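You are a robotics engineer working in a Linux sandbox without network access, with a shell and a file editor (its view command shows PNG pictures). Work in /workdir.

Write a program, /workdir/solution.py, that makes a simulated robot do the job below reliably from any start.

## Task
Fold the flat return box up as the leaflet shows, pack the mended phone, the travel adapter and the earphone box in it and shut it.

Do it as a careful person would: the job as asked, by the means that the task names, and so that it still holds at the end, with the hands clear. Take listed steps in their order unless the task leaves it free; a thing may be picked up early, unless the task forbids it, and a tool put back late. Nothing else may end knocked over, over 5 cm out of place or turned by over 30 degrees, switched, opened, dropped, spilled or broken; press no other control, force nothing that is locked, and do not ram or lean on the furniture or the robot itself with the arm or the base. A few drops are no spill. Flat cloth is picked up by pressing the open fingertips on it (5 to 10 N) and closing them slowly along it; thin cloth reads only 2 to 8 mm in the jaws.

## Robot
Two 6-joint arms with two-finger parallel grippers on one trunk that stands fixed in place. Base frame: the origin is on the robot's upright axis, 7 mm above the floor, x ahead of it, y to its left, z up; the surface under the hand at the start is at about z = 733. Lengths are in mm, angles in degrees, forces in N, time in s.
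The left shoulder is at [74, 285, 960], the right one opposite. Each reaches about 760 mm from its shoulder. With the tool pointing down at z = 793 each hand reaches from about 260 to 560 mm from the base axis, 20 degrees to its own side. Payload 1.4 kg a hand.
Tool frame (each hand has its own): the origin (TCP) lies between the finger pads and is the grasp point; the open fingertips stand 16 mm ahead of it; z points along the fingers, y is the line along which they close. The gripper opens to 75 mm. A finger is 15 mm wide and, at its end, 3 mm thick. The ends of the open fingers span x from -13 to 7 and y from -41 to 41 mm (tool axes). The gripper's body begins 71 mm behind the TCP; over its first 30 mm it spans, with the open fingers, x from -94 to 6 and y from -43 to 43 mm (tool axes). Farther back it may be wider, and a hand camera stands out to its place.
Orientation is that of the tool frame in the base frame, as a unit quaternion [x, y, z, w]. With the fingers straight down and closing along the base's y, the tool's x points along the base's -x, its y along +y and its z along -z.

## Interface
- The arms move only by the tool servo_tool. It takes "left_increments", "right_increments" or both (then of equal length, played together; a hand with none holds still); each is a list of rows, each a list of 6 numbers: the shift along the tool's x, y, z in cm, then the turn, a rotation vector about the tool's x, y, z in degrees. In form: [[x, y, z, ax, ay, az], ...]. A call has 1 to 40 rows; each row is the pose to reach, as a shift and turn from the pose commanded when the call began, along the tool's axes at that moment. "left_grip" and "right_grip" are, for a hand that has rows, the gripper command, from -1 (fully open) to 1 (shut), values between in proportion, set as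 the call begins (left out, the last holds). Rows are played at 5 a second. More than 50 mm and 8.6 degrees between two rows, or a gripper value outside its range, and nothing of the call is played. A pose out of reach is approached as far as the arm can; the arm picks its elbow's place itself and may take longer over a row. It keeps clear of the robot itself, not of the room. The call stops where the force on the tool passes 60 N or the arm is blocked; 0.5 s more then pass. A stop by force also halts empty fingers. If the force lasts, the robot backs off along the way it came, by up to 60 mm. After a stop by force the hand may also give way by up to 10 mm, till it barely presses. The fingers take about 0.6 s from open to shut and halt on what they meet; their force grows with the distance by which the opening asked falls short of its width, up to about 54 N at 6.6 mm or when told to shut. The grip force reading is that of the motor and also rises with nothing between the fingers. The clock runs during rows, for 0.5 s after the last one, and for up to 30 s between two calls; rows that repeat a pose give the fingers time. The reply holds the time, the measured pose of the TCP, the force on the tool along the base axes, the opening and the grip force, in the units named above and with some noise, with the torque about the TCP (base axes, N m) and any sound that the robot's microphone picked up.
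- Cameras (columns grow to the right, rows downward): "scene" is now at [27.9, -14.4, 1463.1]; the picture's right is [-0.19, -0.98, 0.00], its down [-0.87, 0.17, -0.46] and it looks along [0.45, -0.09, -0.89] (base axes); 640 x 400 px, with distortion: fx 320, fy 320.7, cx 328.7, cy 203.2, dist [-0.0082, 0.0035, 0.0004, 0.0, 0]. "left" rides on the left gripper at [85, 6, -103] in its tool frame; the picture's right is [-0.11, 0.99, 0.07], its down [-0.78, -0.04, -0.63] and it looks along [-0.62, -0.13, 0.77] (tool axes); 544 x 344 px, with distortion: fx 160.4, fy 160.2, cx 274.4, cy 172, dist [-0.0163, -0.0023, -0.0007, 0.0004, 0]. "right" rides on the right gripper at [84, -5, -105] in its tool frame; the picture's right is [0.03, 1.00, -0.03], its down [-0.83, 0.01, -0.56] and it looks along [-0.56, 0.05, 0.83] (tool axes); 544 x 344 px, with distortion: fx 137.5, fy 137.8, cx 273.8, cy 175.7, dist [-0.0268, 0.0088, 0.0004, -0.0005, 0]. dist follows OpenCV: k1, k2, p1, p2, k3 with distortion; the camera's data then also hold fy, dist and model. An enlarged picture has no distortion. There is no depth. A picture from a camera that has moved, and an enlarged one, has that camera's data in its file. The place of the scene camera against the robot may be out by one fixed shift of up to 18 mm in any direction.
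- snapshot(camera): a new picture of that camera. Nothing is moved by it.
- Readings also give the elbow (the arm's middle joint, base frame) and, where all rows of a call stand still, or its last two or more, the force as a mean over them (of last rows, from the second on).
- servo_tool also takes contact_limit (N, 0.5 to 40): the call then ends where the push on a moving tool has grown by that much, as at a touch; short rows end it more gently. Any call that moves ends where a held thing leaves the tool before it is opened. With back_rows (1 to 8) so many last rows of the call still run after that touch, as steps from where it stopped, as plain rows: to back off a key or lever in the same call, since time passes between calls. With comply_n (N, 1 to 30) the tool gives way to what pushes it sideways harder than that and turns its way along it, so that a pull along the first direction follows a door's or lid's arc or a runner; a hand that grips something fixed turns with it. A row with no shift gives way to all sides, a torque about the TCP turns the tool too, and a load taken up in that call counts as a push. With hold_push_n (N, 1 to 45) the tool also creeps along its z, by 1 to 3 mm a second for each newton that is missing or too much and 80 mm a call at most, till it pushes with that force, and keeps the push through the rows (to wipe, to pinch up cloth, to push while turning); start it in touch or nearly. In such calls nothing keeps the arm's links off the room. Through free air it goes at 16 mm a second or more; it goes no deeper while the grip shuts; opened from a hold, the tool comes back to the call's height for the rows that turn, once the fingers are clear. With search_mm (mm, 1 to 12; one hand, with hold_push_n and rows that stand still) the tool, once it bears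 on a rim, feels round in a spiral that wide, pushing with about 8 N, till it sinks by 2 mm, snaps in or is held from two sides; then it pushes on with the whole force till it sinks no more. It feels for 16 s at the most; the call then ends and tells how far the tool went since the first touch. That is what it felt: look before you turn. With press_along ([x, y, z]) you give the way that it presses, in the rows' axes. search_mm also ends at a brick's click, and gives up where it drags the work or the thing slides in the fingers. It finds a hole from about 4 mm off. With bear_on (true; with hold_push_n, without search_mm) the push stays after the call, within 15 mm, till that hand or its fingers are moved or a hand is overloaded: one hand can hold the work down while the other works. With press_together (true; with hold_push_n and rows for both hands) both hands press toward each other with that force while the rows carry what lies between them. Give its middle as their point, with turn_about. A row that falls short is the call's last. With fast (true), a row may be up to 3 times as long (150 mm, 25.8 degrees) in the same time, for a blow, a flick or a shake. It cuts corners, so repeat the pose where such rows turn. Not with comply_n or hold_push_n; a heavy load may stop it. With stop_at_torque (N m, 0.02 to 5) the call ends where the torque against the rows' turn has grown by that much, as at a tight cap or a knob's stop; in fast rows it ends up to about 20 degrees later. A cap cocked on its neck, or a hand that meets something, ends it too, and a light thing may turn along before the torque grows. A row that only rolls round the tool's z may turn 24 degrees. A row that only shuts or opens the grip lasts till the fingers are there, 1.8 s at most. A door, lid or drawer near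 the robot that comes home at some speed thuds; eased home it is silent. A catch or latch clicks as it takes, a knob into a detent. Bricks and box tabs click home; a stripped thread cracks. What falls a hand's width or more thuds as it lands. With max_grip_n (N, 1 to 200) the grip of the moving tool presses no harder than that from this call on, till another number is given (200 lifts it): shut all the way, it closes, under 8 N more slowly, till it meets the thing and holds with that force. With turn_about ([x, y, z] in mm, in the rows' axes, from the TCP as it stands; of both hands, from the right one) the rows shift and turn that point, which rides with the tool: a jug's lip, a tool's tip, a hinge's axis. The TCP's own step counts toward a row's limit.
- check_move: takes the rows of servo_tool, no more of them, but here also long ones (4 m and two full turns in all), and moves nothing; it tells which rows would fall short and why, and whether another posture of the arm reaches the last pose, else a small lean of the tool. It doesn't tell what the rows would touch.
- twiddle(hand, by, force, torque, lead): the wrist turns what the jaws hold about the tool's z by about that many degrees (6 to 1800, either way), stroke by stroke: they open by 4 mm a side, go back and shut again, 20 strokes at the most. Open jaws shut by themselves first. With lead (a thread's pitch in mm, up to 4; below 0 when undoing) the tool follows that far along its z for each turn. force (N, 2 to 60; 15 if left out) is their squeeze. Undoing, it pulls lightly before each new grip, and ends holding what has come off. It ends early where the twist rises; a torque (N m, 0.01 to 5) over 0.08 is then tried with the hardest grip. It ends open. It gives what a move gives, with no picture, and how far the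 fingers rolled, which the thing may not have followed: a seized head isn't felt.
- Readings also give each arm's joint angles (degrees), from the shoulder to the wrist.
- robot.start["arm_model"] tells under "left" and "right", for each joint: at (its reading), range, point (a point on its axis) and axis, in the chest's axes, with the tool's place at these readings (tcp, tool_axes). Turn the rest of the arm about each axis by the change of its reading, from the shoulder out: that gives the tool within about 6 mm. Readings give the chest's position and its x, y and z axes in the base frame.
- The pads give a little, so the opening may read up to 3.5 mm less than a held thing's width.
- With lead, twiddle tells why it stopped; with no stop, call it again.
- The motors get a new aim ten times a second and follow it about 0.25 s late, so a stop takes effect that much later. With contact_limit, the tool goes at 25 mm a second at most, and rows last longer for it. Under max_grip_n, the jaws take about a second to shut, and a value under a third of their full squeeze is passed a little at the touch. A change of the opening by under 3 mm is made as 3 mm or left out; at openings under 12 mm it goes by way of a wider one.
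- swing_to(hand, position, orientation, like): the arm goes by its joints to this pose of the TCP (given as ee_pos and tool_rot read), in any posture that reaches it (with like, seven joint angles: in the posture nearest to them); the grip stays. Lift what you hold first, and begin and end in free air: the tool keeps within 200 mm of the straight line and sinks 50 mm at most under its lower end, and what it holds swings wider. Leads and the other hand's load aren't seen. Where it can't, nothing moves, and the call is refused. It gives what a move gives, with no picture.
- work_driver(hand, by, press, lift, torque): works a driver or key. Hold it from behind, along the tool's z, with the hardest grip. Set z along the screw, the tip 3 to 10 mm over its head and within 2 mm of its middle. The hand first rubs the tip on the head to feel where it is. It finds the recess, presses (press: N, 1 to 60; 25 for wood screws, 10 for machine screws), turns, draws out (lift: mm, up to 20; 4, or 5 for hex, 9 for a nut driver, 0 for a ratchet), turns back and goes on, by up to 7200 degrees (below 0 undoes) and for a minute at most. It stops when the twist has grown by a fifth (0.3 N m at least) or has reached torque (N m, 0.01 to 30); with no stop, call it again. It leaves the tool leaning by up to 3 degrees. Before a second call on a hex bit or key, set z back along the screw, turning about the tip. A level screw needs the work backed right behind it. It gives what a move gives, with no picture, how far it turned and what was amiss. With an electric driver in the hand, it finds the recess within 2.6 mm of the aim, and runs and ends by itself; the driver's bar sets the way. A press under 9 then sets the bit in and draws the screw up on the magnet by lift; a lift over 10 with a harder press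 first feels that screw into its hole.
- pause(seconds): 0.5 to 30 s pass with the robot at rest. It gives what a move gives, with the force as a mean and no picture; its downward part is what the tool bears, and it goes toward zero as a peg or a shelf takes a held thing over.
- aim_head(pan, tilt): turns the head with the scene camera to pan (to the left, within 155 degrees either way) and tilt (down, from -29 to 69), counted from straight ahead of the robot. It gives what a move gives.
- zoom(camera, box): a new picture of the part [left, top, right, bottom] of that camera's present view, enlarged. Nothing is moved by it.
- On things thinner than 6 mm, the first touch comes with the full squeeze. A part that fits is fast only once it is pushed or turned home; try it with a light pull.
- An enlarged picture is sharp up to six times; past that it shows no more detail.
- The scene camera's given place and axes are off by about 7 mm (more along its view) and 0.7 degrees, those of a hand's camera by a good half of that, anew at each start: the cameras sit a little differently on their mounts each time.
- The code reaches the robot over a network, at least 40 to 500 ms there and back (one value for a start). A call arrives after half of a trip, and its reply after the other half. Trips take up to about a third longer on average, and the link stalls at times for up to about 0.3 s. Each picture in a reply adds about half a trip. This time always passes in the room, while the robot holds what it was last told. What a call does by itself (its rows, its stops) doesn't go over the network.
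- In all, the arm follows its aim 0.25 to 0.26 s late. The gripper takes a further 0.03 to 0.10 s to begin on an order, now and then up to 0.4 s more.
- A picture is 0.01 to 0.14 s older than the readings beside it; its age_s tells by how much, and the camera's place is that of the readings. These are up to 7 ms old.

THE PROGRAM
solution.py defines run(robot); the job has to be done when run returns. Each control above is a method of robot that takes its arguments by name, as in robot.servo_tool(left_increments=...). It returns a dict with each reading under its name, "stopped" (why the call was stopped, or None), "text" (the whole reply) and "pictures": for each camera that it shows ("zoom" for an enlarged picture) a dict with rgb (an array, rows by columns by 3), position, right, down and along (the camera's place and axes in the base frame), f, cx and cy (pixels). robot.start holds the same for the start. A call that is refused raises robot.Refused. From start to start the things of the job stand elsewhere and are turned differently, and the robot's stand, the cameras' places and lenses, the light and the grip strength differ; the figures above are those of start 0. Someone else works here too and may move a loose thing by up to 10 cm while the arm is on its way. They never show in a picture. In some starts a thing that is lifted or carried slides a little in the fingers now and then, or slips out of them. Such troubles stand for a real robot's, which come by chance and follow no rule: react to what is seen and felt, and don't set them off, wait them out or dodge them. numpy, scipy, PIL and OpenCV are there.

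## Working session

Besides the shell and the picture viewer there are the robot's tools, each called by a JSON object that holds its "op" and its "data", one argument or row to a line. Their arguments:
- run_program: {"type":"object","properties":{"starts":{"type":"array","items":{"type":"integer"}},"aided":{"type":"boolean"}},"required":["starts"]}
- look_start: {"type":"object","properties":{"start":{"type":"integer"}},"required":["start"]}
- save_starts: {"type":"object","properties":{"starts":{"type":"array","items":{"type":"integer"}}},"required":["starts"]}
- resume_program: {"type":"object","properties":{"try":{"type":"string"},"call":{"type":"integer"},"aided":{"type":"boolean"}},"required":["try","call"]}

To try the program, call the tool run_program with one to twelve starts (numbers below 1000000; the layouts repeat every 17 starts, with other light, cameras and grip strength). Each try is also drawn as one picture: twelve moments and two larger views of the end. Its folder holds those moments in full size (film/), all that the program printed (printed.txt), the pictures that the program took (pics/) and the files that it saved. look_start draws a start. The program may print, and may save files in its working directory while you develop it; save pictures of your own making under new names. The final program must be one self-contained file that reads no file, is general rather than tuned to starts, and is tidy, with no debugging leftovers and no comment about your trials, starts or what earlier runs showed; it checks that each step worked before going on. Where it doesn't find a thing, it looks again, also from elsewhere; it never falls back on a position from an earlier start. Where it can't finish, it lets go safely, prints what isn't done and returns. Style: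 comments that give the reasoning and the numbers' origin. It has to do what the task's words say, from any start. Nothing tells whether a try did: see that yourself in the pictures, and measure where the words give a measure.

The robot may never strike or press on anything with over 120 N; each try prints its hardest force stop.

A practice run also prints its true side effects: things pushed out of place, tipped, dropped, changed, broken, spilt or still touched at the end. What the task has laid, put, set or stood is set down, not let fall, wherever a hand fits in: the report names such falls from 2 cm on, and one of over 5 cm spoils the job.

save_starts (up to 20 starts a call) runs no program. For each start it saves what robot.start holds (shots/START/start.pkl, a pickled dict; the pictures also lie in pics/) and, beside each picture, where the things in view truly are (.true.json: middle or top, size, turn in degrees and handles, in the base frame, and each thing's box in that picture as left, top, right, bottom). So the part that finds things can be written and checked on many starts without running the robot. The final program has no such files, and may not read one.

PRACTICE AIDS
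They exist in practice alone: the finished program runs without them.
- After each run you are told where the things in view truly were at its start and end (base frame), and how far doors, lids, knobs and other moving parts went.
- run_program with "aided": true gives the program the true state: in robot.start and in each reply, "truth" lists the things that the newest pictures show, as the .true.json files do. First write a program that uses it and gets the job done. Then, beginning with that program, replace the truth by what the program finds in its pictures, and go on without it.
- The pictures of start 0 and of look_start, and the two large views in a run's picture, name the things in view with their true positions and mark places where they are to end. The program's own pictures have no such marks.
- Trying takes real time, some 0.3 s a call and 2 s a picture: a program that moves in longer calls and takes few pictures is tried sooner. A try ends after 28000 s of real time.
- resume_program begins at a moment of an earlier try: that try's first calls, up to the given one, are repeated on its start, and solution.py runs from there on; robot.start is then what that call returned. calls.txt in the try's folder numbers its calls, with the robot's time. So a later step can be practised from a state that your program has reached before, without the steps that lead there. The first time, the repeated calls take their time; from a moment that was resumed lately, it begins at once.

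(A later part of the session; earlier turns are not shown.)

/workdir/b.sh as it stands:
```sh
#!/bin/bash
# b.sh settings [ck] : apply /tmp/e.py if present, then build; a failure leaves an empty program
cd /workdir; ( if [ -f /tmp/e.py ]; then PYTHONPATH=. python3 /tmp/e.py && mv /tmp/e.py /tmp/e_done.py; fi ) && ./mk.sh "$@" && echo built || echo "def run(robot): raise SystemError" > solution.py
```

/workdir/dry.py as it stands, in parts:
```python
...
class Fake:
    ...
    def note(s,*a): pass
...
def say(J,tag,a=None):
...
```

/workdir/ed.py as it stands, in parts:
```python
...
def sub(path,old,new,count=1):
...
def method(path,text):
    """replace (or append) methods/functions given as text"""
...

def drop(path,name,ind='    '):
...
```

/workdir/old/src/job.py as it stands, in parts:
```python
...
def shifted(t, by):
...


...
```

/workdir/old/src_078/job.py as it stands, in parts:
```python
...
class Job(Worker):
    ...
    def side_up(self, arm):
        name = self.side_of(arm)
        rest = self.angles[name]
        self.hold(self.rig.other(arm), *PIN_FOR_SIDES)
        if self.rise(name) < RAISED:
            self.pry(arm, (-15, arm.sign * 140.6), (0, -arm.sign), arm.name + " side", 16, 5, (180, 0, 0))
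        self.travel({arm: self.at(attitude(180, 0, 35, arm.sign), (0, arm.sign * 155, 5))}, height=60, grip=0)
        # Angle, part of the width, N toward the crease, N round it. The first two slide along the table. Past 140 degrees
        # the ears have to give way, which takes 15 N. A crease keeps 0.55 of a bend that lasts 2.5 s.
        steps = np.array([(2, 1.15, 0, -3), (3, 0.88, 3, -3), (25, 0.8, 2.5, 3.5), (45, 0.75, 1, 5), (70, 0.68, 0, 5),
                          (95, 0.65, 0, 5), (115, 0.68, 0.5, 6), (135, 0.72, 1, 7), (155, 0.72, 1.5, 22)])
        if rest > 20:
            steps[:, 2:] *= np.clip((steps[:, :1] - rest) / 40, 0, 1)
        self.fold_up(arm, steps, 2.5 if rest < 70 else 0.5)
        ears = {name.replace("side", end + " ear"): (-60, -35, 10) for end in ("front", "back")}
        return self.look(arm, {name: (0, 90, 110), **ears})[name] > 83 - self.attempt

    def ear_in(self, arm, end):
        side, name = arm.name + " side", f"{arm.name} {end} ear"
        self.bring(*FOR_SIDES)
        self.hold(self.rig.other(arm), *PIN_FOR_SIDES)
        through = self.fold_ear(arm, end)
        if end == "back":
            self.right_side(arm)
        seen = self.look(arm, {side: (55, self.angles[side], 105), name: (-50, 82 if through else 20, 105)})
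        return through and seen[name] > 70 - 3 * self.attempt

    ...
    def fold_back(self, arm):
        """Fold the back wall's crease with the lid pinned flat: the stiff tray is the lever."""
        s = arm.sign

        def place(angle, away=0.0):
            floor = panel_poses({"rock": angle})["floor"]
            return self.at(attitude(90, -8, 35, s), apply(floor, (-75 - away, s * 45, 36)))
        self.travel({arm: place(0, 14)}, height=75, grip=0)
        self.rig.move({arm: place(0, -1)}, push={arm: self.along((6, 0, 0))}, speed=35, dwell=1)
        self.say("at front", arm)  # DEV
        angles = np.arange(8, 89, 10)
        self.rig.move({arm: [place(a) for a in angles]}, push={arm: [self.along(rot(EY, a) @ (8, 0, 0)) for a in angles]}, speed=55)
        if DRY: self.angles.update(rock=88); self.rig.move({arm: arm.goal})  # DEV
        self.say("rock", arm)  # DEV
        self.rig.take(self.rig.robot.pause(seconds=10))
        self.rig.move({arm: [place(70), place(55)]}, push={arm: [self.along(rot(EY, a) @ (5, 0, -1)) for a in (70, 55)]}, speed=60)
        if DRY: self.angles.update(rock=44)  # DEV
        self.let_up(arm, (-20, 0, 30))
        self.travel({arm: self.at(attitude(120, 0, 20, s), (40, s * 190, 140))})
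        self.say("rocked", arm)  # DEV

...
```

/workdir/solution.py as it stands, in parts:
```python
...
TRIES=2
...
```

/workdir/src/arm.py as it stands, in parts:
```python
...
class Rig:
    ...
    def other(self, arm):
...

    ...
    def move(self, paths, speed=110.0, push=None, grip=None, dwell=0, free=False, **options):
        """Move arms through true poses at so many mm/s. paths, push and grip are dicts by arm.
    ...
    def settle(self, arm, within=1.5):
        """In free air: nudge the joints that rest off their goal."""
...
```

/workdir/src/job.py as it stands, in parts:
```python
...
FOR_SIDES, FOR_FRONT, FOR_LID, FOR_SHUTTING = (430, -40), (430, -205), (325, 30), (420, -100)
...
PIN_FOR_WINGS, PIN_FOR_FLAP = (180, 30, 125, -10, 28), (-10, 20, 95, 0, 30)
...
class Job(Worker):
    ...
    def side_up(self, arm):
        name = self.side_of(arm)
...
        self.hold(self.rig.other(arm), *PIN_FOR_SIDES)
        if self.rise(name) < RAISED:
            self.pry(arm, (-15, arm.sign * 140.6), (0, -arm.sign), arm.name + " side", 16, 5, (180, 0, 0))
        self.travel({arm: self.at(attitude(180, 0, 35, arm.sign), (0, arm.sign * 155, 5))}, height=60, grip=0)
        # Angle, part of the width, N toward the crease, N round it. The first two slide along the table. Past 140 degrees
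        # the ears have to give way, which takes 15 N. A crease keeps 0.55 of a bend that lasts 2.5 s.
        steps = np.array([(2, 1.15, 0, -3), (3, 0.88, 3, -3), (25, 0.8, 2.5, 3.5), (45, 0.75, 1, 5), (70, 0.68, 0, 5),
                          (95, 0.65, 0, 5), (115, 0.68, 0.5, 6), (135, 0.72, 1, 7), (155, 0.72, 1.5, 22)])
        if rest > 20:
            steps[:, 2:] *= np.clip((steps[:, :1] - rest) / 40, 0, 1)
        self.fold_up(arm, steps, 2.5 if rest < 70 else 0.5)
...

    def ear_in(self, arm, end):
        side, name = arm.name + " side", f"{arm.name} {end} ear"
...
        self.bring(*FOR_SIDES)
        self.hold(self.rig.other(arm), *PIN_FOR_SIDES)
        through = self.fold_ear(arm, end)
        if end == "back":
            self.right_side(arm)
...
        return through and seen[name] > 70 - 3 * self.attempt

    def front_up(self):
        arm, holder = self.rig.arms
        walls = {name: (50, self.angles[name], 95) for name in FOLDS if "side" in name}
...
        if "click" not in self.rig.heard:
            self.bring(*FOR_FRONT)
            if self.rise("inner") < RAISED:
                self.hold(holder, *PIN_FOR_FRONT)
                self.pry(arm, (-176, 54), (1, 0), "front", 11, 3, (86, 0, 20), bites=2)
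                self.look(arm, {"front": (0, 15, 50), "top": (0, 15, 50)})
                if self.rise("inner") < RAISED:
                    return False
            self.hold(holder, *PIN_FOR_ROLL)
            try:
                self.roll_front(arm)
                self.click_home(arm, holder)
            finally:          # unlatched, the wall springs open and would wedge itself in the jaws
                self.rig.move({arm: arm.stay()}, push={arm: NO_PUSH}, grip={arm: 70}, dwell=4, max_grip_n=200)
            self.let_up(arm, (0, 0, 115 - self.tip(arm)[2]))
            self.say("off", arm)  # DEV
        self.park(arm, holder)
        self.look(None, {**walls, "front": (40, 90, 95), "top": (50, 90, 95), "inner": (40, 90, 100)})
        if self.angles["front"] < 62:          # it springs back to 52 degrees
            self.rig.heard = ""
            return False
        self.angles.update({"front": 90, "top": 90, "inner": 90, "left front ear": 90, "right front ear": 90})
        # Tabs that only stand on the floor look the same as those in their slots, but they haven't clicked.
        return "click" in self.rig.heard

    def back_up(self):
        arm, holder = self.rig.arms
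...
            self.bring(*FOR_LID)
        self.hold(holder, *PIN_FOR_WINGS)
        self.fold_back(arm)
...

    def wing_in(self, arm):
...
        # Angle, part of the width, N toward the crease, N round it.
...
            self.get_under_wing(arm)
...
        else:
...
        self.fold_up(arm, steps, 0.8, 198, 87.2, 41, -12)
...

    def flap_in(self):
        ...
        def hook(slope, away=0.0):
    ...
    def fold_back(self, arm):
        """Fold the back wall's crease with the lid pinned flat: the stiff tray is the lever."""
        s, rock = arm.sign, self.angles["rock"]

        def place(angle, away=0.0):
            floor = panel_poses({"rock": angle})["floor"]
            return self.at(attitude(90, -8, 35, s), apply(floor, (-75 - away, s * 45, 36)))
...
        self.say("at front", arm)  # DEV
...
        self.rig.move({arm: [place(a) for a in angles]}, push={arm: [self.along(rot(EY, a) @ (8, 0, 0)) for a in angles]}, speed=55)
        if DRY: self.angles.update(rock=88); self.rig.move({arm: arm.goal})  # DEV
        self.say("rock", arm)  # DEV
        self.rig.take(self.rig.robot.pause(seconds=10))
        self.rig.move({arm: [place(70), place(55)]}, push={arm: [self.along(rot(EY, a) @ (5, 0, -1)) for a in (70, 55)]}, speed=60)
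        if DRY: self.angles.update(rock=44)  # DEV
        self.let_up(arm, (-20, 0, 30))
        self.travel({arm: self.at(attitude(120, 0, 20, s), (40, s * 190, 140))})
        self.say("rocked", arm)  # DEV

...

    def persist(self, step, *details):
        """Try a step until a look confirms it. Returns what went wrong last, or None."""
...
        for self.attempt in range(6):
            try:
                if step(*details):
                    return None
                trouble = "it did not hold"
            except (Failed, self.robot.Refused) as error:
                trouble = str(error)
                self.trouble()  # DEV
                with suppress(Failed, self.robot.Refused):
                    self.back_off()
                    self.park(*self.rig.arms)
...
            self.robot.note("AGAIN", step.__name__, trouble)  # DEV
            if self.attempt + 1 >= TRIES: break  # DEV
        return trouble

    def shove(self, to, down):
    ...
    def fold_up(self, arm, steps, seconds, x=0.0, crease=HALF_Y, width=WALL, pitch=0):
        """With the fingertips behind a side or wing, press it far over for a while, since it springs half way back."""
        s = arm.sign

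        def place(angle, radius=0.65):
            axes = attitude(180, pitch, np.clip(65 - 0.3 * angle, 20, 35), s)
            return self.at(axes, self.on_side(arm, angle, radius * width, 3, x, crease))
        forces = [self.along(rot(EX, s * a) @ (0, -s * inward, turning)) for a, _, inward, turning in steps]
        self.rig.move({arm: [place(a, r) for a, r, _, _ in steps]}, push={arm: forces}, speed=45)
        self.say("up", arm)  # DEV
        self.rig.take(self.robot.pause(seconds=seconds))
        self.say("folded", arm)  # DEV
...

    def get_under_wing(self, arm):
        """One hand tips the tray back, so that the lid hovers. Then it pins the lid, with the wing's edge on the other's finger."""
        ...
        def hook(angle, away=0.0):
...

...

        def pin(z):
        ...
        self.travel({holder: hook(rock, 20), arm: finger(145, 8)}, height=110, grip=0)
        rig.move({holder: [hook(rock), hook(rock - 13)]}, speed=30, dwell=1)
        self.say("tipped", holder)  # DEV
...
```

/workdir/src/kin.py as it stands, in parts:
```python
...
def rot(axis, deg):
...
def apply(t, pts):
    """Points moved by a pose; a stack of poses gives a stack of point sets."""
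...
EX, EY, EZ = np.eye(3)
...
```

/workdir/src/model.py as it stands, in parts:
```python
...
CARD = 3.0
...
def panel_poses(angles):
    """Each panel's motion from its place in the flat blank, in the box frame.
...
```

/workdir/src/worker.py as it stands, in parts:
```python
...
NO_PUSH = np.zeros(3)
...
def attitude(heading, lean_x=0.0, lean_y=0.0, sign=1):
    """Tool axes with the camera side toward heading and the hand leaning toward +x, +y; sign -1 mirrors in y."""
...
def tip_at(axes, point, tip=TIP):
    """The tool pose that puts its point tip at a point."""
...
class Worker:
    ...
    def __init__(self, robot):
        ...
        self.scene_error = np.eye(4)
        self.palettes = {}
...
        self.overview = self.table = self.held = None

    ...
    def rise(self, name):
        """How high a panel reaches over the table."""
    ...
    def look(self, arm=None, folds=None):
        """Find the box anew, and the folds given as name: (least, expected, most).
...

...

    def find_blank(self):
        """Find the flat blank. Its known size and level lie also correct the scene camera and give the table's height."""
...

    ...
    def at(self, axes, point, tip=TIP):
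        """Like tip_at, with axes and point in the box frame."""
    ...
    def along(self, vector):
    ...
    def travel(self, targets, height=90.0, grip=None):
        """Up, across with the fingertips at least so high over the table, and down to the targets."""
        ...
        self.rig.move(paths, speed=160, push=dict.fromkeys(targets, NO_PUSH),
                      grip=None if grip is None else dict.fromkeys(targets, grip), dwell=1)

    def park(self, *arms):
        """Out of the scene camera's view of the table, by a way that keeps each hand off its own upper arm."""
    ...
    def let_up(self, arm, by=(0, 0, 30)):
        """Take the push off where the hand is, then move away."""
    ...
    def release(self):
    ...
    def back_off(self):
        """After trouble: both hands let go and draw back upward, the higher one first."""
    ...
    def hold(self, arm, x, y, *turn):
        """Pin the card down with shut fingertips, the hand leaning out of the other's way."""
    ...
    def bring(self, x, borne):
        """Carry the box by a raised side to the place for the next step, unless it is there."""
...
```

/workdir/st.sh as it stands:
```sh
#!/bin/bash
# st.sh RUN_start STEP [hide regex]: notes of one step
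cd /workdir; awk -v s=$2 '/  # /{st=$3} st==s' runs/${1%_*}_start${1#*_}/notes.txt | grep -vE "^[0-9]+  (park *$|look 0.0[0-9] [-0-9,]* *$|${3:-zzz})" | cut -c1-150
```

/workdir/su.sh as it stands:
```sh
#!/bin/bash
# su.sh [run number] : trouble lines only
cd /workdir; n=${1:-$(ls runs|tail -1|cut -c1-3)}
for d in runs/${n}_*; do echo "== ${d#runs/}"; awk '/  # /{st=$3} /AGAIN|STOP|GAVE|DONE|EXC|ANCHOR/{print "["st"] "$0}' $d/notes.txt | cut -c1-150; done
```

```bash
cd /workdir && for s in 34 35 36 37 39 40; do ./st.sh 088_$s 1 | grep -E " up "; ./st.sh 088_$s 2 | grep -E " up "; done | cut -c1-60 | paste - -; cat > /tmp/e.py <<'E'
from ed import *
method('src/job.py','''    def wing_in(self, arm):
        name, rock = arm.name + " wing", self.angles["rock"]
        self.working = {name: (0, 105), "rock": (rock - 8, rock + 4)}
        # Angle, part of the width, N toward the crease, N round it.
        steps = [(30, 1.15, 0, 0), (45, 0.85, 0.5, 2), (70, 0.75, 0, 4.5), (95, 0.7, 0, 5), (125, 0.72, 1, 6), (152, 0.72, 1.5, 6)]
        if self.angles[name] < 28:
            self.get_under_wing(arm)
            # A sticky finger stays too near the crease in this first stroke, so it then takes a new hold.
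            steps = [(12, 0.84, 6, 4), (28, 0.8, 3, 5), (45, 0.75, 1, 5), (70, 0.7, 0, 5), (30, 1.15, 0, 0)] + steps
        else:
            self.hold(self.rig.other(arm), *PIN_FOR_WINGS)
            self.travel({arm: self.at(attitude(180, -12, 35, arm.sign), (198, arm.sign * 145, 22))}, grip=0)
        self.fold_up(arm, steps, 0.8, 198, 87.2, 41, -12)
        return self.check(arm, {name: 88})[name] > 72
''')
method('src/job.py','''    def persist(self, step, *details):
        """Try a step until a look confirms it. Returns what went wrong last, or None."""
        self.working = {}
        for self.attempt in range(6):
            try:
                if step(*details):
                    return None
                trouble = "it did not hold"
            except (Failed, self.robot.Refused) as error:
                trouble = str(error)
                self.trouble()  # DEV
                with suppress(Failed, self.robot.Refused):
                    self.back_off()
                    self.park(*self.rig.arms)
                    self.check()
            self.robot.note("AGAIN", step.__name__, trouble)  # DEV
            if self.attempt + 1 >= TRIES: break  # DEV
        return trouble
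''')
sub('src/worker.py','''    def find_blank(self):''','''    def check(self, arm=None, expected=None):
        """Look what has become of the folds that are being worked on."""
        guess = {**self.angles, **(expected or {})}
        return self.look(arm, {name: (least, guess[name], most) for name, (least, most) in self.working.items()})

    def find_blank(self):''')
sub('src/worker.py','''        self.palettes = {}
''','''        self.palettes = {}
        self.working = {}                            # the folds that the present step may change, with their ranges
''')
sub('src/job.py','''        rest = self.angles[name]
        self.hold(''','''        rest, ears = self.angles[name], [name.replace("side", end + " ear") for end in ("front", "back")]
        self.working = {name: (0, 110), **dict.fromkeys(ears, (-60, 10))}
        self.hold(''')
sub('src/job.py','''        ears = {name.replace("side", end + " ear"): (-60, -35, 10) for end in ("front", "back")}
        return self.look(arm, {name: (0, 90, 110), **ears})[name] > 83 - self.attempt''','''        return self.check(arm, {name: 90, **dict.fromkeys(ears, -35)})[name] > 83 - self.attempt''')
sub('src/job.py','''        self.bring(*FOR_SIDES)
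''','''        self.working = {side: (55, 105), name: (-50, 105)}
        self.bring(*FOR_SIDES)
''')
sub('src/job.py','''seen = self.look(arm, {side: (55, self.angles[side], 105), name: (-50, 82 if through else 20, 105)})''','''seen = self.check(arm, {name: 82 if through else 20})''')
sub('src/job.py','''        if "click" not in self.rig.heard:
''','''        self.working = {"front": (0, 95), "top": (0, 95), "inner": (0, 100)}
        if "click" not in self.rig.heard:
''')
sub('src/job.py','''        self.bring(*FOR_LID)
        self.hold(holder, *PIN_FOR_WINGS)
        self.fold_back(arm)
        return self.look(arm, {"rock": (0, 44, 70)})["rock"] > 33''','''        self.working = {"rock": (0, 70)}
        if self.angles["rock"] < 10:
            self.bring(*FOR_LID)
        self.hold(holder, *PIN_FOR_WINGS)
        self.fold_back(arm)
        return self.check(arm, {"rock": 44})["rock"] > 33''')
sub('src/job.py','''        s = arm.sign

        def place(angle, away=0.0):
            floor =''','''        s, rock = arm.sign, self.angles["rock"]

        def place(angle, away=0.0):
            floor =''')
sub('src/job.py','''        self.travel({arm: place(0, 14)}, height=75, grip=0)
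        self.rig.move({arm: place(0, -1)}, push={arm: self.along((6, 0, 0))}, speed=35, dwell=1)
        self.say("at front", arm)  # DEV
        angles = np.arange(8, 89, 10)''','''        self.travel({arm: place(rock, 14)}, height=self.rise("top") + 23, grip=0)
        self.rig.move({arm: place(rock, -1)}, push={arm: self.along(rot(EY, rock) @ (6, 0, 0))}, speed=35, dwell=1)
        self.say("at front", arm)  # DEV
        angles = np.linspace(rock + 8, 88, 9)''')
E
grep -n "def search" -A26 src/*.py | head -40; ./b.sh "TRIES=2" runs/088_start39/ck_09_223.txt
```

```text
83  up l -6,64,19 F -2,10,23 ls=144 lfe=-19 lbe=-19 	103  up r 0,-59,19 F -1,-9,21 rs=145 rfe=-20 rbe=-20 
79  up l -4,69,16 F -1,9,22 ls=143 lfe=-16 lbe=-16 	99  up r -4,-60,19 F -2,-10,22 rs=144 rfe=-18 rbe=-18 
92  up l -3,60,18 F -1,7,21 ls=146 lfe=-22 lbe=-22 	112  up r 0,-56,22 F 0,-7,22 rs=146 rfe=-23 rbe=-23 
83  up l -3,59,18 F -1,7,21 ls=146 lfe=-23 lbe=-23 phone@75,	103  up r -1,-55,21 F -2,-8,22 rs=147 rfe=-26 rbe=-26 BOX -2
83  up l -1,57,18 F -1,6,20 ls=144 lfe=-18 lbe=-18 BOX -2,-3	103  up r -4,-58,18 F -1,-8,21 rs=144 rfe=-18 rbe=-18 BOX -1
83  up l 0,58,20 F -2,10,22 ls=146 lfe=-24 lbe=-24 	103  up r -4,-66,18 F 0,-7,21 rs=144 rfe=-19 rbe=-19 
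src/eyes.py:78:def search(score, guess, bounds, rounds=45):
src/eyes.py-79-    """Maximise a score of many parameter sets at once; where it is indifferent, stay near the guess."""
src/eyes.py-80-    guess, bounds = np.array(guess, float), np.array(bounds, float)
src/eyes.py-81-    span = bounds[:, 1] - bounds[:, 0]
src/eyes.py-82-
src/eyes.py-83-    def cost(p):
src/eyes.py-84-        return 60 * (((p.T - guess) / span) ** 2).sum(1) - score(p)
src/eyes.py-85-    start = np.clip(guess, bounds[:, 0] + 0.01, bounds[:, 1] - 0.01)
src/eyes.py-86-    best = differential_evolution(cost, bounds, x0=start, popsize=10, maxiter=rounds, tol=0, mutation=(0.4, 0.9), recombination=0.8,
src/eyes.py-87-                                  seed=0, polish=False, vectorized=True, updating="deferred")
src/eyes.py-88-    return best.x, -best.fun
src/eyes.py-89-
src/eyes.py-90-
src/eyes.py-91-def grid(xs, ys):
src/eyes.py-92-    return np.stack([*np.meshgrid(xs, ys, indexing="ij"), np.zeros((len(xs), len(ys)))], -1)
src/eyes.py-93-
src/eyes.py-94-
src/eyes.py-95-CELL = 4.0
src/eyes.py-96-PLAN = grid(np.arange(120, 940, CELL), np.arange(-600, 601, CELL))       # the table as seen from above
src/eyes.py-97-AROUND = grid(*[np.arange(-340, 341, CELL)] * 2)
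src/eyes.py-98-
src/eyes.py-99-
src/eyes.py-100-def depth_in(yaw, x0, x1, half_width):
src/eyes.py-101-    """How deep each cell around the origin lies within a turned rectangle (below 0: outside)."""
src/eyes.py-102-    x, y, _ = np.moveaxis(AROUND @ rot(EZ, yaw), -1, 0)
src/eyes.py-103-    return np.minimum(np.minimum(x - x0, x1 - x), half_width - np.abs(y))
src/eyes.py-104-
built
```

{"op": "resume_program", "data": {
  "try": "088_start39",
  "call": 223,
  "aided": true
}}

```text
start 39: the program ran to its end; ended at 717 s after 48 calls; force stops 0; side effects: none; picture: runs/090_start39/film.png
truly, at the start (base frame, mm): flat return box middle [364.0, 8.0, 745.0], turned -112.0 degrees; mended phone middle [567.0, 168.0, 752.0], turned 152.0 degrees; flat return box inside top [366.0, 7.0, 746.0], turned -112.0 degrees; travel adapter middle [549.0, -271.0, 755.0], turned -110.0 degrees; earphone box middle [350.0, -296.0, 753.0], turned 165.0 degrees; flat return box wall top middle [249.0, 55.0, 745.0], turned to -0.0 degrees (shut 90.0, open 0.0); flat return box inner wall middle [224.0, 66.0, 745.0], turned to -0.0 degrees (shut 90.0, open 0.0); flat return box front wall middle [275.0, 45.0, 745.0], turned to -0.0 degrees (shut 90.0, open 0.0); flat return box left front ear middle [318.0, 152.0, 745.0], turned to -0.0 degrees (shut 90.0, open 0.0); flat return box right back ear middle [409.0, -135.0, 745.0], turned to 0.0 degrees (shut 90.0, open 0.0); flat return box right side middle [320.0, -99.0, 745.0], turned to 0.0 degrees (shut 90.0, open 0.0); flat return box left side middle [408.0, 116.0, 745.0], turned to 0.0 degrees (shut 90.0, open 0.0); flat return box right front ear middle [230.0, -62.0, 745.0], turned to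 -0.0 degrees (shut 90.0, open 0.0); flat return box right lid wing middle [500.0, -162.0, 745.0], turned to 0.0 degrees (shut 90.0, open 0.0); flat return box back wall middle [453.0, -28.0, 745.0], turned to -0.0 degrees (shut 90.0, open 0.0); flat return box left back ear middle [497.0, 79.0, 745.0], turned to 0.0 degrees (shut 90.0, open 0.0)
truly, at the end (base frame, mm): flat return box middle [328.0, -7.0, 788.0], turned -90.0 degrees; mended phone middle [567.0, 168.0, 752.0], turned 152.0 degrees; travel adapter middle [549.0, -271.0, 755.0], turned -110.0 degrees; earphone box middle [350.0, -296.0, 753.0], turned 165.0 degrees; blue charging lead middle [345.0, 339.0, 746.0]; green charging lead middle [330.0, 478.0, 746.0]; wide blue plug middle [443.0, 345.0, 748.0], turned -96.0 degrees; narrow green plug middle [435.0, 473.0, 747.0], turned -51.0 degrees; narrow blue plug middle [455.0, 324.0, 747.0], turned -91.0 degrees; wide green plug middle [426.0, 515.0, 748.0], turned -97.0 degrees; flat return box right side middle [343.0, -99.0, 808.0], turned to 89.8 degrees (shut 90.0, open 0.0); flat return box right front ear middle [289.0, -70.0, 850.0], turned to 89.6 degrees (shut 90.0, open 0.0); flat return box left side middle [342.0, 84.0, 808.0], turned to 89.7 degrees (shut 90.0, open 0.0); flat return box right back ear middle [398.0, -71.0, 766.0], turned to 87.5 degrees (shut 90.0, open 0.0); flat return box front wall middle [286.0, -8.0, 852.0], turned to 89.4 degrees (shut 90.0, open 0.0); flat return box wall top middle [303.0, -8.0, 869.0], turned to 92.1 degrees (shut 90.0, open 0.0)
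truly, parts that move: flat return box wall top turns from 90 (shut) to 0 (open) degrees: -0 at the start, -0 to 92.1 on the way, 92.1 at the end; flat return box inner wall turns from 90 (shut) to 0 (open) degrees: -0 at the start, -0 to 87.1 on the way, 87.1 at the end; flat return box front wall turns from 90 (shut) to 0 (open) degrees: -0 at the start, -0 to 89.4 on the way, 89.4 at the end; flat return box left front ear turns from 90 (shut) to 0 (open) degrees: -0 at the start, -0 to -0 on the way, -0 at the end; flat return box right back ear turns from 90 (shut) to 0 (open) degrees: 0 at the start, 0 to 87.5 on the way, 87.5 at the end; flat return box right side turns from 90 (shut) to 0 (open) degrees: 0 at the start, 0 to 89.8 on the way, 89.8 at the end; flat return box left side turns from 90 (shut) to 0 (open) degrees: 0 at the start, 0 to 89.7 on the way, 89.7 at the end; flat return box right front ear turns from 90 (shut) to 0 (open) degrees: -0 at the start, -0 to 89.6 on the way, 89.6 at the end
```

```bash
cd /workdir && ./su.sh; ./st.sh 090_39 9; ./st.sh 090_39 10
```

```text
== 090_start39
[10] 253 AGAIN wing_in the finger has slipped off the card
[10] 270 AGAIN wing_in the finger has slipped off the card
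[10] 270 GAVE UP 10 folding the right wing in
223  # 9 wing_in 327,-10,-1
226  tipped r -13,-31,90 F 2,1,-1 back=10 rock=30 
228  under l 199,119,5 F -2,0,0 
230  rests l 199,120,4 F -2,0,2 
231  pinned l 199,115,1 F -1,7,-2 back=-0 lw=18 rock=39 BOX -3,1,-1 
232  up l 193,49,14 F -1,0,4 lw=160 BOX -3,1,-1 
233  folded l 193,51,13 F -1,0,3 BOX -3,1,-1 
234  free l 195,134,28 F 2,-1,-1 lw=88 BOX -3,1,-1 
236  look 0.01 1,-1,1 lw 88/88 rock 39/39
236  # 10 wing_in 325,-10,-1
239  tipped l -20,31,86 F 2,-1,0 back=11 rock=28 
242  under r 198,-119,4 F 1,0,-1 BOX -3,3,0 
244  rests r 197,-119,4 F 2,0,0 back=6 rock=32 BOX -2,3,0 
245  pinned r 195,-113,5 F 2,-4,-4 back=0 rw=14 rock=38 BOX -5,3,1 
246  up r 181,-58,4 F -2,-1,3 rw=17 BOX -5,3,1 
247  folded r 181,-59,4 F -2,0,4 BOX -5,3,1 
247 AT wing_in:1184 fold_up:1652
252  park BOX -5,3,1 
253  look 0.01 0,-1,0 rw 17/17 rock 38/38
253 AGAIN wing_in the finger has slipped off the card
255  tipped l -20,31,85 F 2,0,-1 back=10 rock=28 
259  under r 198,-120,3 F -1,0,1 back=40 rock=0 
261  rests r 198,-120,3 F -2,1,1 back=12 rock=25 
262  pinned r 196,-114,5 F -1,-7,1 back=0 rock=37 BOX 0,3,0 
263  up r 182,-59,4 F -1,-1,4 rw=27 BOX 0,3,0 
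264  folded r 182,-59,4 F -1,0,4 BOX 0,3,0 
264 AT wing_in:1184 fold_up:1652
269  park BOX 0,3,0 
270  look 0.01 -1,-2,1 rw 27/27 rock 38/37
270 AGAIN wing_in the finger has slipped off the card
270 GAVE UP 10 folding the right wing in
271  end 
```

```bash
cd /workdir && cat > /tmp/e.py <<'E'
from ed import *
sub('src/job.py','''steps = [(30, 1.15, 0, 0), (45, 0.85, 0.5, 2),''','''steps = [(22, 1.1, 0, 0), (45, 0.8, 0.5, 2),''')
sub('src/job.py','''[(12, 0.84, 6, 4), (28, 0.8, 3, 5), (45, 0.75, 1, 5), (70, 0.7, 0, 5), (30, 1.15, 0, 0)] + steps''','''[(12, 0.84, 7, 4), (28, 0.8, 5, 5), (45, 0.72, 2, 5), (70, 0.65, 0, 5), *[(100, 0.65, 0, 5)] * 3, steps[0]] + steps''')
sub('src/job.py','''hook(rock - 13)]}, speed=30, dwell=1)''','''hook(max(rock - 13, 29))]}, speed=30, dwell=1)          # it would topple at 26 degrees''')
E
ls runs/090_start39/ck*; ./b.sh "TRIES=2" runs/090_start39/ck_10_236.txt
```

```text
runs/090_start39/ck_10_236.txt
built
```

{"op": "resume_program", "data": {
  "try": "090_start39",
  "call": 236,
  "aided": true
}}

```text
start 39: the program ran to its end; ended at 716 s after 35 calls; force stops 0; side effects: none; picture: runs/091_start39/film.png
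truly, at the start (base frame, mm): flat return box middle [364.0, 8.0, 745.0], turned -112.0 degrees; mended phone middle [567.0, 168.0, 752.0], turned 152.0 degrees; flat return box inside top [366.0, 7.0, 746.0], turned -112.0 degrees; travel adapter middle [549.0, -271.0, 755.0], turned -110.0 degrees; earphone box middle [350.0, -296.0, 753.0], turned 165.0 degrees; flat return box wall top middle [249.0, 55.0, 745.0], turned to -0.0 degrees (shut 90.0, open 0.0); flat return box inner wall middle [224.0, 66.0, 745.0], turned to -0.0 degrees (shut 90.0, open 0.0); flat return box front wall middle [275.0, 45.0, 745.0], turned to -0.0 degrees (shut 90.0, open 0.0); flat return box left front ear middle [318.0, 152.0, 745.0], turned to -0.0 degrees (shut 90.0, open 0.0); flat return box right back ear middle [409.0, -135.0, 745.0], turned to 0.0 degrees (shut 90.0, open 0.0); flat return box right side middle [320.0, -99.0, 745.0], turned to 0.0 degrees (shut 90.0, open 0.0); flat return box left side middle [408.0, 116.0, 745.0], turned to 0.0 degrees (shut 90.0, open 0.0); flat return box right front ear middle [230.0, -62.0, 745.0], turned to -0.0 degrees (shut 90.0, open 0.0); flat return box right lid wing middle [500.0, -162.0, 745.0], turned to 0.0 degrees (shut 90.0, open 0.0); flat return box back wall middle [453.0, -28.0, 745.0], turned to -0.0 degrees (shut 90.0, open 0.0); flat return box left back ear middle [497.0, 79.0, 745.0], turned to 0.0 degrees (shut 90.0, open 0.0)
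truly, at the end (base frame, mm): flat return box middle [325.0, -2.0, 789.0], turned -87.0 degrees; mended phone middle [567.0, 168.0, 752.0], turned 152.0 degrees; travel adapter middle [549.0, -271.0, 755.0], turned -110.0 degrees; earphone box middle [350.0, -296.0, 753.0], turned 165.0 degrees; blue charging lead middle [345.0, 339.0, 746.0]; green charging lead middle [330.0, 478.0, 746.0]; wide blue plug middle [443.0, 345.0, 748.0], turned -96.0 degrees; narrow green plug middle [435.0, 473.0, 747.0], turned -51.0 degrees; narrow blue plug middle [455.0, 324.0, 747.0], turned -91.0 degrees; wide green plug middle [426.0, 515.0, 748.0], turned -97.0 degrees; flat return box left side middle [335.0, 91.0, 808.0], turned to 89.7 degrees (shut 90.0, open 0.0); flat return box right side middle [345.0, -92.0, 808.0], turned to 89.8 degrees (shut 90.0, open 0.0); flat return box left back ear middle [392.0, 66.0, 765.0], turned to 85.5 degrees (shut 90.0, open 0.0); flat return box right back ear middle [398.0, -62.0, 766.0], turned to 87.5 degrees (shut 90.0, open 0.0); flat return box front wall middle [283.0, -4.0, 852.0], turned to 89.4 degrees (shut 90.0, open 0.0); flat return box wall top middle [301.0, -3.0, 869.0], turned to 92.1 degrees (shut 90.0, open 0.0)
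truly, parts that move: flat return box wall top turns from 90 (shut) to 0 (open) degrees: -0 at the start, -0 to 92.1 on the way, 92.1 at the end; flat return box inner wall turns from 90 (shut) to 0 (open) degrees: -0 at the start, -0 to 87.1 on the way, 87.1 at the end; flat return box front wall turns from 90 (shut) to 0 (open) degrees: -0 at the start, -0 to 89.4 on the way, 89.4 at the end; flat return box left front ear turns from 90 (shut) to 0 (open) degrees: -0 at the start, -0 to -0 on the way, -0 at the end; flat return box right back ear turns from 90 (shut) to 0 (open) degrees: 0 at the start, 0 to 87.5 on the way, 87.5 at the end; flat return box right side turns from 90 (shut) to 0 (open) degrees: 0 at the start, 0 to 89.8 on the way, 89.8 at the end; flat return box left side turns from 90 (shut) to 0 (open) degrees: 0 at the start, 0 to 89.7 on the way, 89.7 at the end; flat return box right front ear turns from 90 (shut) to 0 (open) degrees: -0 at the start, -0 to -0 on the way, -0 at the end
```

```bash
cd /workdir && ./su.sh; ./st.sh 091_39 10; ./st.sh 091_39 11; ./st.sh 091_39 12
```

```text
== 091_start39
[10] 253 AGAIN wing_in the finger has slipped off the card
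[10] 270 AGAIN wing_in the finger has slipped off the card
[10] 270 GAVE UP 10 folding the right wing in
236  # 10 wing_in 325,-10,-1
239  tipped l -13,32,91 F 2,-1,0 back=8 rock=31 
242  under r 197,-121,2 F 1,0,2 back=5 rock=34 BOX -5,6,1 
244  rests r 197,-121,2 F 1,0,1 back=1 rock=38 BOX -5,6,1 
245  pinned r 184,-92,15 F -1,0,2 BOX -5,6,1 
246  up r 181,-59,4 F -3,-2,2 BOX -5,6,1 
247  folded r 182,-59,4 F -1,-1,2 BOX -5,6,1 
247 AT wing_in:1184 fold_up:1652
252  park BOX -5,6,1 
253  look 0.01 0,-1,1 rw 0/1 rock 38/38
253 AGAIN wing_in the finger has slipped off the card
255  tipped l -13,32,91 F 2,-1,0 back=7 rock=31 
259  under r 198,-121,2 F 1,-1,2 back=5 BOX -3,5,2 
261  rests r 197,-121,2 F 1,0,2 back=0 rock=38 BOX -4,5,2 
262  pinned r 184,-91,14 F -1,0,1 BOX -4,5,2 
263  up r 182,-58,4 F -3,0,2 BOX -4,5,2 
264  folded r 182,-59,4 F -2,0,2 BOX -4,5,2 
264 AT wing_in:1184 fold_up:1652
269  park BOX -4,5,2 
270  look 0.01 0,-1,1 rw 1/1 rock 38/38
270 AGAIN wing_in the finger has slipped off the card
270 GAVE UP 10 folding the right wing in
271  end 
```

```bash
cd /workdir && cat > /tmp/e.py <<'E'
from ed import *
method('src/job.py','''    def wing_in(self, arm):
        name, rock = arm.name + " wing", self.angles["rock"]
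        self.working = {name: (0, 105), "rock": (rock - 8, rock + 4)}
        if self.angles[name] < 30:
            self.raise_wing(arm)
            if self.check(arm, {name: 45})[name] < 30:
                return False
        self.hold(self.rig.other(arm), *PIN_FOR_WINGS)
        self.travel({arm: self.at(attitude(180, -12, 35, arm.sign), (198, arm.sign * 138, 18))}, grip=0)
        # Angle, part of the width, N toward the crease, N round it.
        steps = [(22, 1.0, 0, 0), (45, 0.8, 0.5, 2), (70, 0.75, 0, 4.5), (95, 0.7, 0, 5), (125, 0.72, 1, 6), (152, 0.72, 1.5, 6)]
        self.fold_up(arm, steps, 0.8, 198, 87.2, 41, -12)
        return self.check(arm, {name: 88})[name] > 74
''')
drop('src/job.py','get_under_wing')
method('src/job.py','''    def raise_wing(self, arm):
        """One hand tips the tray back, so that the lid hovers. The other takes the wing in its jaws and bends it up."""
        rig, s, helper, rock = self.rig, arm.sign, self.rig.other(arm), self.angles["rock"]
        name = arm.name + " wing"

        def hook(angle, away=0.0):
            rim = apply(panel_poses({"rock": angle})["floor"], (-63, -s * 30, 51))
            return self.at(attitude(95, 0, 28, -s), rim + (9 + away, 0, -18))

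        def jaws(hover, angle, away=0.0):
            grasp = tip_at(rot(EX, -s * 90) @ attitude(180, -12), (200, s * 104, CARD / 2))
            return shifted(self.box @ panel_poses({"back": hover, name: angle})[name] @ grasp, self.along((0, s * away, 0)))
        self.release()
        # Slippery jaws would squeeze the card out if it lay more than 38 degrees askew in them.
        self.travel({helper: hook(rock, 20), arm: jaws(4.5, 34, 32)}, height=110, grip={helper: 0, arm: 36})
        rig.move({helper: [hook(rock), hook(max(rock - 12, 29))]}, speed=30, dwell=1)          # it would topple at 26 degrees
        self.say("tipped", helper)  # DEV
        rig.settle(arm, 2.5)
        rig.move({arm: jaws(4.5, 34)}, speed=30, dwell=1)
        self.say("under", arm)  # DEV
        rig.move({arm: arm.goal}, grip={arm: 0}, dwell=5)
        self.say("pinch", arm)  # DEV
        rig.move({helper: hook(rock, 20)}, speed=40)
        rig.move({arm: [jaws(0, angle) for angle in (50, 70, 90, 105)]}, push={arm: -2 * EZ}, dwell=4)
        self.say("bent", arm)  # DEV
        rig.move({arm: jaws(0, 60)}, push={arm: NO_PUSH})
        rig.move({arm: arm.goal}, grip={arm: 24}, dwell=3)
        self.let_up(arm, (0, s * 30, 45))
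        self.park(helper)
''')
sub('src/worker.py','''grip=None if grip is None else dict.fromkeys(targets, grip), dwell=1)''','''grip=dict.fromkeys(targets, grip) if np.isscalar(grip) else grip, dwell=1)''')
E
./b.sh "TRIES=2" runs/090_start39/ck_10_236.txt; cat dry.py | head -60
```

```text
built
"""dry run of solution.py (needs STATE): reach margins and arm-arm clearance per step"""
import sys,pickle
from scipy.spatial import cKDTree
exec(open('/workdir/solution.py').read()); DRY=True
def boxpts(x0,x1,y0,y1,z0,z1,d=12):
    g=np.stack(np.meshgrid(*[np.linspace(a,b,max(2,int(abs(b-a)/d)+1)) for a,b in((x0,x1),(y0,y1),(z0,z1))]),-1).reshape(-1,3); return g
def cyl(a,b,r):
    u=unit(b-a); v=unit(np.cross(u,[.3,.5,.8])); w=np.cross(u,v); th=np.linspace(0,6.28,14)
    return np.vstack([a+(b-a)*s+rr*(np.outer(np.cos(th),v)+np.outer(np.sin(th),w)) for s in np.linspace(0,1,int(np.linalg.norm(b-a)/14)+2) for rr in ((r,r/2) if s in(0,1) else (r,))])
def handpts(w):
    P=[]
    for z in np.arange(16,-73,-8.):
        x=np.interp(-z,[-16,0,15,30,42],[-8,-28,-46,-66,-95]); th=np.interp(-z,[-16,0,15,30,42,70],[2.5,6,11,18,27,30])
        for s in(1,-1): P.append(boxpts(x,6,s*w/2,s*(w/2+th),z,z))
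    P+=[boxpts(-95,6,-46,46,-60,-80),cyl(np.array([-44,0,-75.]),np.array([-44,0,-195.]),30),boxpts(-98,-74,-16,16,-80,-110),boxpts(-15,75,-6,6,-119,-131),boxpts(73,104,-16,16,-105,-140)]
    return np.vstack(P)
def cloud(a,q,true=True):
    e=a.errors*true
    t,p,ax=a.kin.chain(q+e[:6]); p=p+e[6:9]; T=a.true_pose(q,e); c=apply(T,(-44,0,-165))
    return apply(T,handpts(a.width)),np.vstack([cyl(c,c+100*ax[4],45),cyl(p[3]-45*ax[3],p[3]+45*ax[3],45),cyl(p[2],p[3],55),cyl(p[3],c+70*ax[4],40)])
TRACK=[]; import os; MODES=eval(os.environ.get('M','(1,0)'))
def boxcloud(B,angles,skip=('floor',)):
    out=[]
    for n,T in panel_poses(angles).items():
        if n in skip: continue
        o=np.array(PANELS[n][3],np.float32); g=boxpts(o[:,0].min(),o[:,0].max(),o[:,1].min(),o[:,1].max(),1.5,1.5,4)[::2]
        out.append(apply(B@T,g[[cv2.pointPolygonTest(o,(float(p[0]),float(p[1])),True)>-.5 for p in g]]))
    return np.vstack(out)
class Fake:
    truth={}; seen=set(); Refused=KeyError
    def __init__(s,n):
        import glob,json
        s.start=pickle.load(open(f'/workdir/shots/{n}/start.pkl','rb')); s.T={t['name']:t for f in glob.glob(f'/workdir/shots/{n}/pics/*.true.json') for t in json.load(open(f))['things']}
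    def note(s,*a): pass
    def __getattr__(s,n): return lambda **k:None
stat=[99,99,None,99,99,99]; JOB=[]; _i=Job.__init__
def init(J,*a): _i(J,*a); JOB.append(J); J.rig.heard='click'
Job.__init__=init; CL={}
_aim=Arm.aim
def aim(a,q,push): _aim(a,q,push); return q,a.q_aim.copy()
def play(G,aims,grips=None,**o):
    for a,w in (grips or {}).items(): a.width=w if o.get('max_grip_n',200)==200 else 3 if STEP not in (13,14,15) or o['max_grip_n']==20 else ITEM.size[1]
    n=max(map(len,aims.values()),default=0)
    for i in range(n):
        for a,r in aims.items():
            a.q,a.q_aim=r[min(i,len(r)-1)]; m=a.margin(a.q)
            if m<stat[0]: stat[0]=m; stat[2]=(a.name,np.round(a.q).tolist())
        if (n-1-i)%3: continue
        TRACK.append([None]+[(a.q.copy(),a.width) for a in G.arms])
        J=JOB[0]; key=(J.box.tobytes(),str(J.angles))
        if key not in CL: CL[key]=cKDTree(boxcloud(J.box,J.angles))
        for a in G.arms:
            P=np.vstack(cloud(a,a.q)); P=P[np.linalg.norm(P-apply(a.now,TIP),axis=1)>65]; stat[5]=min(stat[5],CL[key].query(P,distance_upper_bound=60)[0].min())
        for true in MODES:
            A,B=[cloud(a,a.q if true else a.q_aim,true) for a in G.arms]
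            stat[1]=min(stat[1],cKDTree(A[0]).query(B[0],distance_upper_bound=60)[0].min())
            stat[3]=min(stat[3],cKDTree(np.vstack(A)).query(B[1],distance_upper_bound=60)[0].min(),cKDTree(B[0]).query(A[1],distance_upper_bound=60)[0].min())
            P=np.vstack(A+B); stat[4]=min(stat[4],np.hypot(np.maximum(P[:,0]-145,0),np.maximum(abs(P[:,2]-885)-15,0)).min())
    return True
Arm.aim=aim; Rig.play=play; Arm.learn_friction=lambda *a:0; Rig.settle=lambda *a,**k:0; Rig.take=lambda *a:0
```

{"op": "resume_program", "data": {
  "try": "090_start39",
  "call": 236,
  "aided": true
}}

```text
start 39: the program ran to its end; ended at 996 s after 182 calls; force stops 0; side effects: none; picture: runs/092_start39/film.png
truly, at the start (base frame, mm): flat return box middle [364.0, 8.0, 745.0], turned -112.0 degrees; mended phone middle [567.0, 168.0, 752.0], turned 152.0 degrees; flat return box inside top [366.0, 7.0, 746.0], turned -112.0 degrees; travel adapter middle [549.0, -271.0, 755.0], turned -110.0 degrees; earphone box middle [350.0, -296.0, 753.0], turned 165.0 degrees; flat return box wall top middle [249.0, 55.0, 745.0], turned to -0.0 degrees (shut 90.0, open 0.0); flat return box inner wall middle [224.0, 66.0, 745.0], turned to -0.0 degrees (shut 90.0, open 0.0); flat return box front wall middle [275.0, 45.0, 745.0], turned to -0.0 degrees (shut 90.0, open 0.0); flat return box left front ear middle [318.0, 152.0, 745.0], turned to -0.0 degrees (shut 90.0, open 0.0); flat return box right back ear middle [409.0, -135.0, 745.0], turned to 0.0 degrees (shut 90.0, open 0.0); flat return box right side middle [320.0, -99.0, 745.0], turned to 0.0 degrees (shut 90.0, open 0.0); flat return box left side middle [408.0, 116.0, 745.0], turned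 to 0.0 degrees (shut 90.0, open 0.0); flat return box right front ear middle [230.0, -62.0, 745.0], turned to -0.0 degrees (shut 90.0, open 0.0); flat return box right lid wing middle [500.0, -162.0, 745.0], turned to 0.0 degrees (shut 90.0, open 0.0); flat return box back wall middle [453.0, -28.0, 745.0], turned to -0.0 degrees (shut 90.0, open 0.0); flat return box left back ear middle [497.0, 79.0, 745.0], turned to 0.0 degrees (shut 90.0, open 0.0)
truly, at the end (base frame, mm): flat return box middle [419.0, -20.0, 745.0], turned -93.0 degrees; mended phone middle [452.0, 8.0, 755.0], turned 94.0 degrees; flat return box inside top [420.0, -20.0, 746.0], turned -93.0 degrees; travel adapter middle [398.0, 12.0, 758.0], turned -95.0 degrees; earphone box middle [393.0, -62.0, 756.0], turned -93.0 degrees; blue charging lead middle [345.0, 339.0, 746.0]; green charging lead middle [330.0, 478.0, 746.0]; wide blue plug middle [443.0, 345.0, 748.0], turned -96.0 degrees; narrow green plug middle [435.0, 473.0, 747.0], turned -51.0 degrees; narrow blue plug middle [455.0, 324.0, 747.0], turned -91.0 degrees; wide green plug middle [426.0, 515.0, 748.0], turned -97.0 degrees; flat return box right side middle [414.0, -112.0, 770.0], turned to 90.5 degrees (shut 90.0, open 0.0); flat return box left front ear middle [353.0, 45.0, 770.0], turned to 89.6 degrees (shut 90.0, open 0.0); flat return box left side middle [423.0, 71.0, 770.0], turned to 89.7 degrees (shut 90.0, open 0.0); flat return box wall top middle [350.0, -17.0, 794.0], turned to 92.1 degrees (shut 90.0, open 0.0); flat return box front wall middle [347.0, -17.0, 770.0], turned to 89.4 degrees (shut 90.0, open 0.0)
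truly, parts that move: flat return box wall top turns from 90 (shut) to 0 (open) degrees: -0 at the start, -0 to 92.1 on the way, 92.1 at the end; flat return box inner wall turns from 90 (shut) to 0 (open) degrees: -0 at the start, -0 to 87.1 on the way, 87.1 at the end; flat return box front wall turns from 90 (shut) to 0 (open) degrees: -0 at the start, -0 to 89.4 on the way, 89.4 at the end; flat return box left front ear turns from 90 (shut) to 0 (open) degrees: -0 at the start, -0 to 89.6 on the way, 89.6 at the end; flat return box right back ear turns from 90 (shut) to 0 (open) degrees: 0 at the start, 0 to 88.5 on the way, 88.4 at the end; flat return box right side turns from 90 (shut) to 0 (open) degrees: 0 at the start, 0 to 90.5 on the way, 90.5 at the end; flat return box left side turns from 90 (shut) to 0 (open) degrees: 0 at the start, 0 to 89.7 on the way, 89.7 at the end; flat return box right front ear turns from 90 (shut) to 0 (open) degrees: -0 at the start, -0 to 89.6 on the way, 89.6 at the end
```

```bash
cd /workdir && ./su.sh; ./st.sh 092_39 10; ./st.sh 092_39 11; ./st.sh 092_39 12
```

```text
== 092_start39
[13] 307 STOP stopped in row 4 (left hand): the held thing left the tool; the commanded pose is now the measured one []
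[13] 318 AGAIN pack a move was cut short: stopped in row 4 (left hand): the held thing left the tool; the commanded pose is now the measured one
[15] 403 AGAIN pack it did not hold
[15] 417 AGAIN pack the earphone box is not to be seen
[15] 417 GAVE UP 15 packing the earphone box
236  # 10 wing_in 325,-10,-1
239  tipped l -13,32,90 F 2,-1,0 back=8 rock=31 
242  under r 196,-98,19 F 1,0,1 w36 
243  pinch r 196,-97,20 F 1,-1,0 w2 back=1 rw=32 BOX -5,-1,0 
245  bent r 207,-75,19 F -3,-2,3 w2 rw=103 BOX 5,10,-1 
249  park lid=-2 rw=53 BOX 1,-5,0 
251  look 0.01 1,-1,1 rw 52/53 rock 32/32
254  hold l 167,31,-11 F 3,3,28 lid=0 rock=34 
255 LOOK! 0.01 4,-1,1
257  up r 191,-62,10 F -2,-2,6 rw=163 BOX -4,1,-1 
258  folded r 191,-62,10 F -1,-2,5 BOX -4,1,-1 
259  free r 195,-133,26 F 0,0,-1 rw=89 BOX -4,1,-1 
261  look 0.01 1,-1,1 rw 90/89 rock 33/34
261  # 11 stand_tray 328,-17,0
265  righted l 1,10,4 F -1,2,7 back=36 rock=0 BOX -3,1,-1 
269 LOOK! 0.01 1,-1,1 rock 0/0 back 28/36 lid 10/-0 flap -0/1
269  # 12 flap_in 326,-16,0
272  hold r -24,-26,-2 F 2,-1,26 
274  behind flap l 237,16,105 F 2,-1,1 w64 
275  lid up l 108,21,170 F 3,-2,2 w64 back=69 lid=4 lbe=88 
277  pinch l 117,19,186 F 2,0,1 w2 lid=6 flap=20 
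278  flap l 215,22,108 F -2,0,0 w2 back=33 lid=2 flap=106 
281  flap free l 192,30,196 F 1,0,-1 w41 back=42 flap=58 lbe=86 
284 LOOK! 0.01 1,-1,1 rock 0/0 back 31/42 lid 15/0 flap 51/58
```

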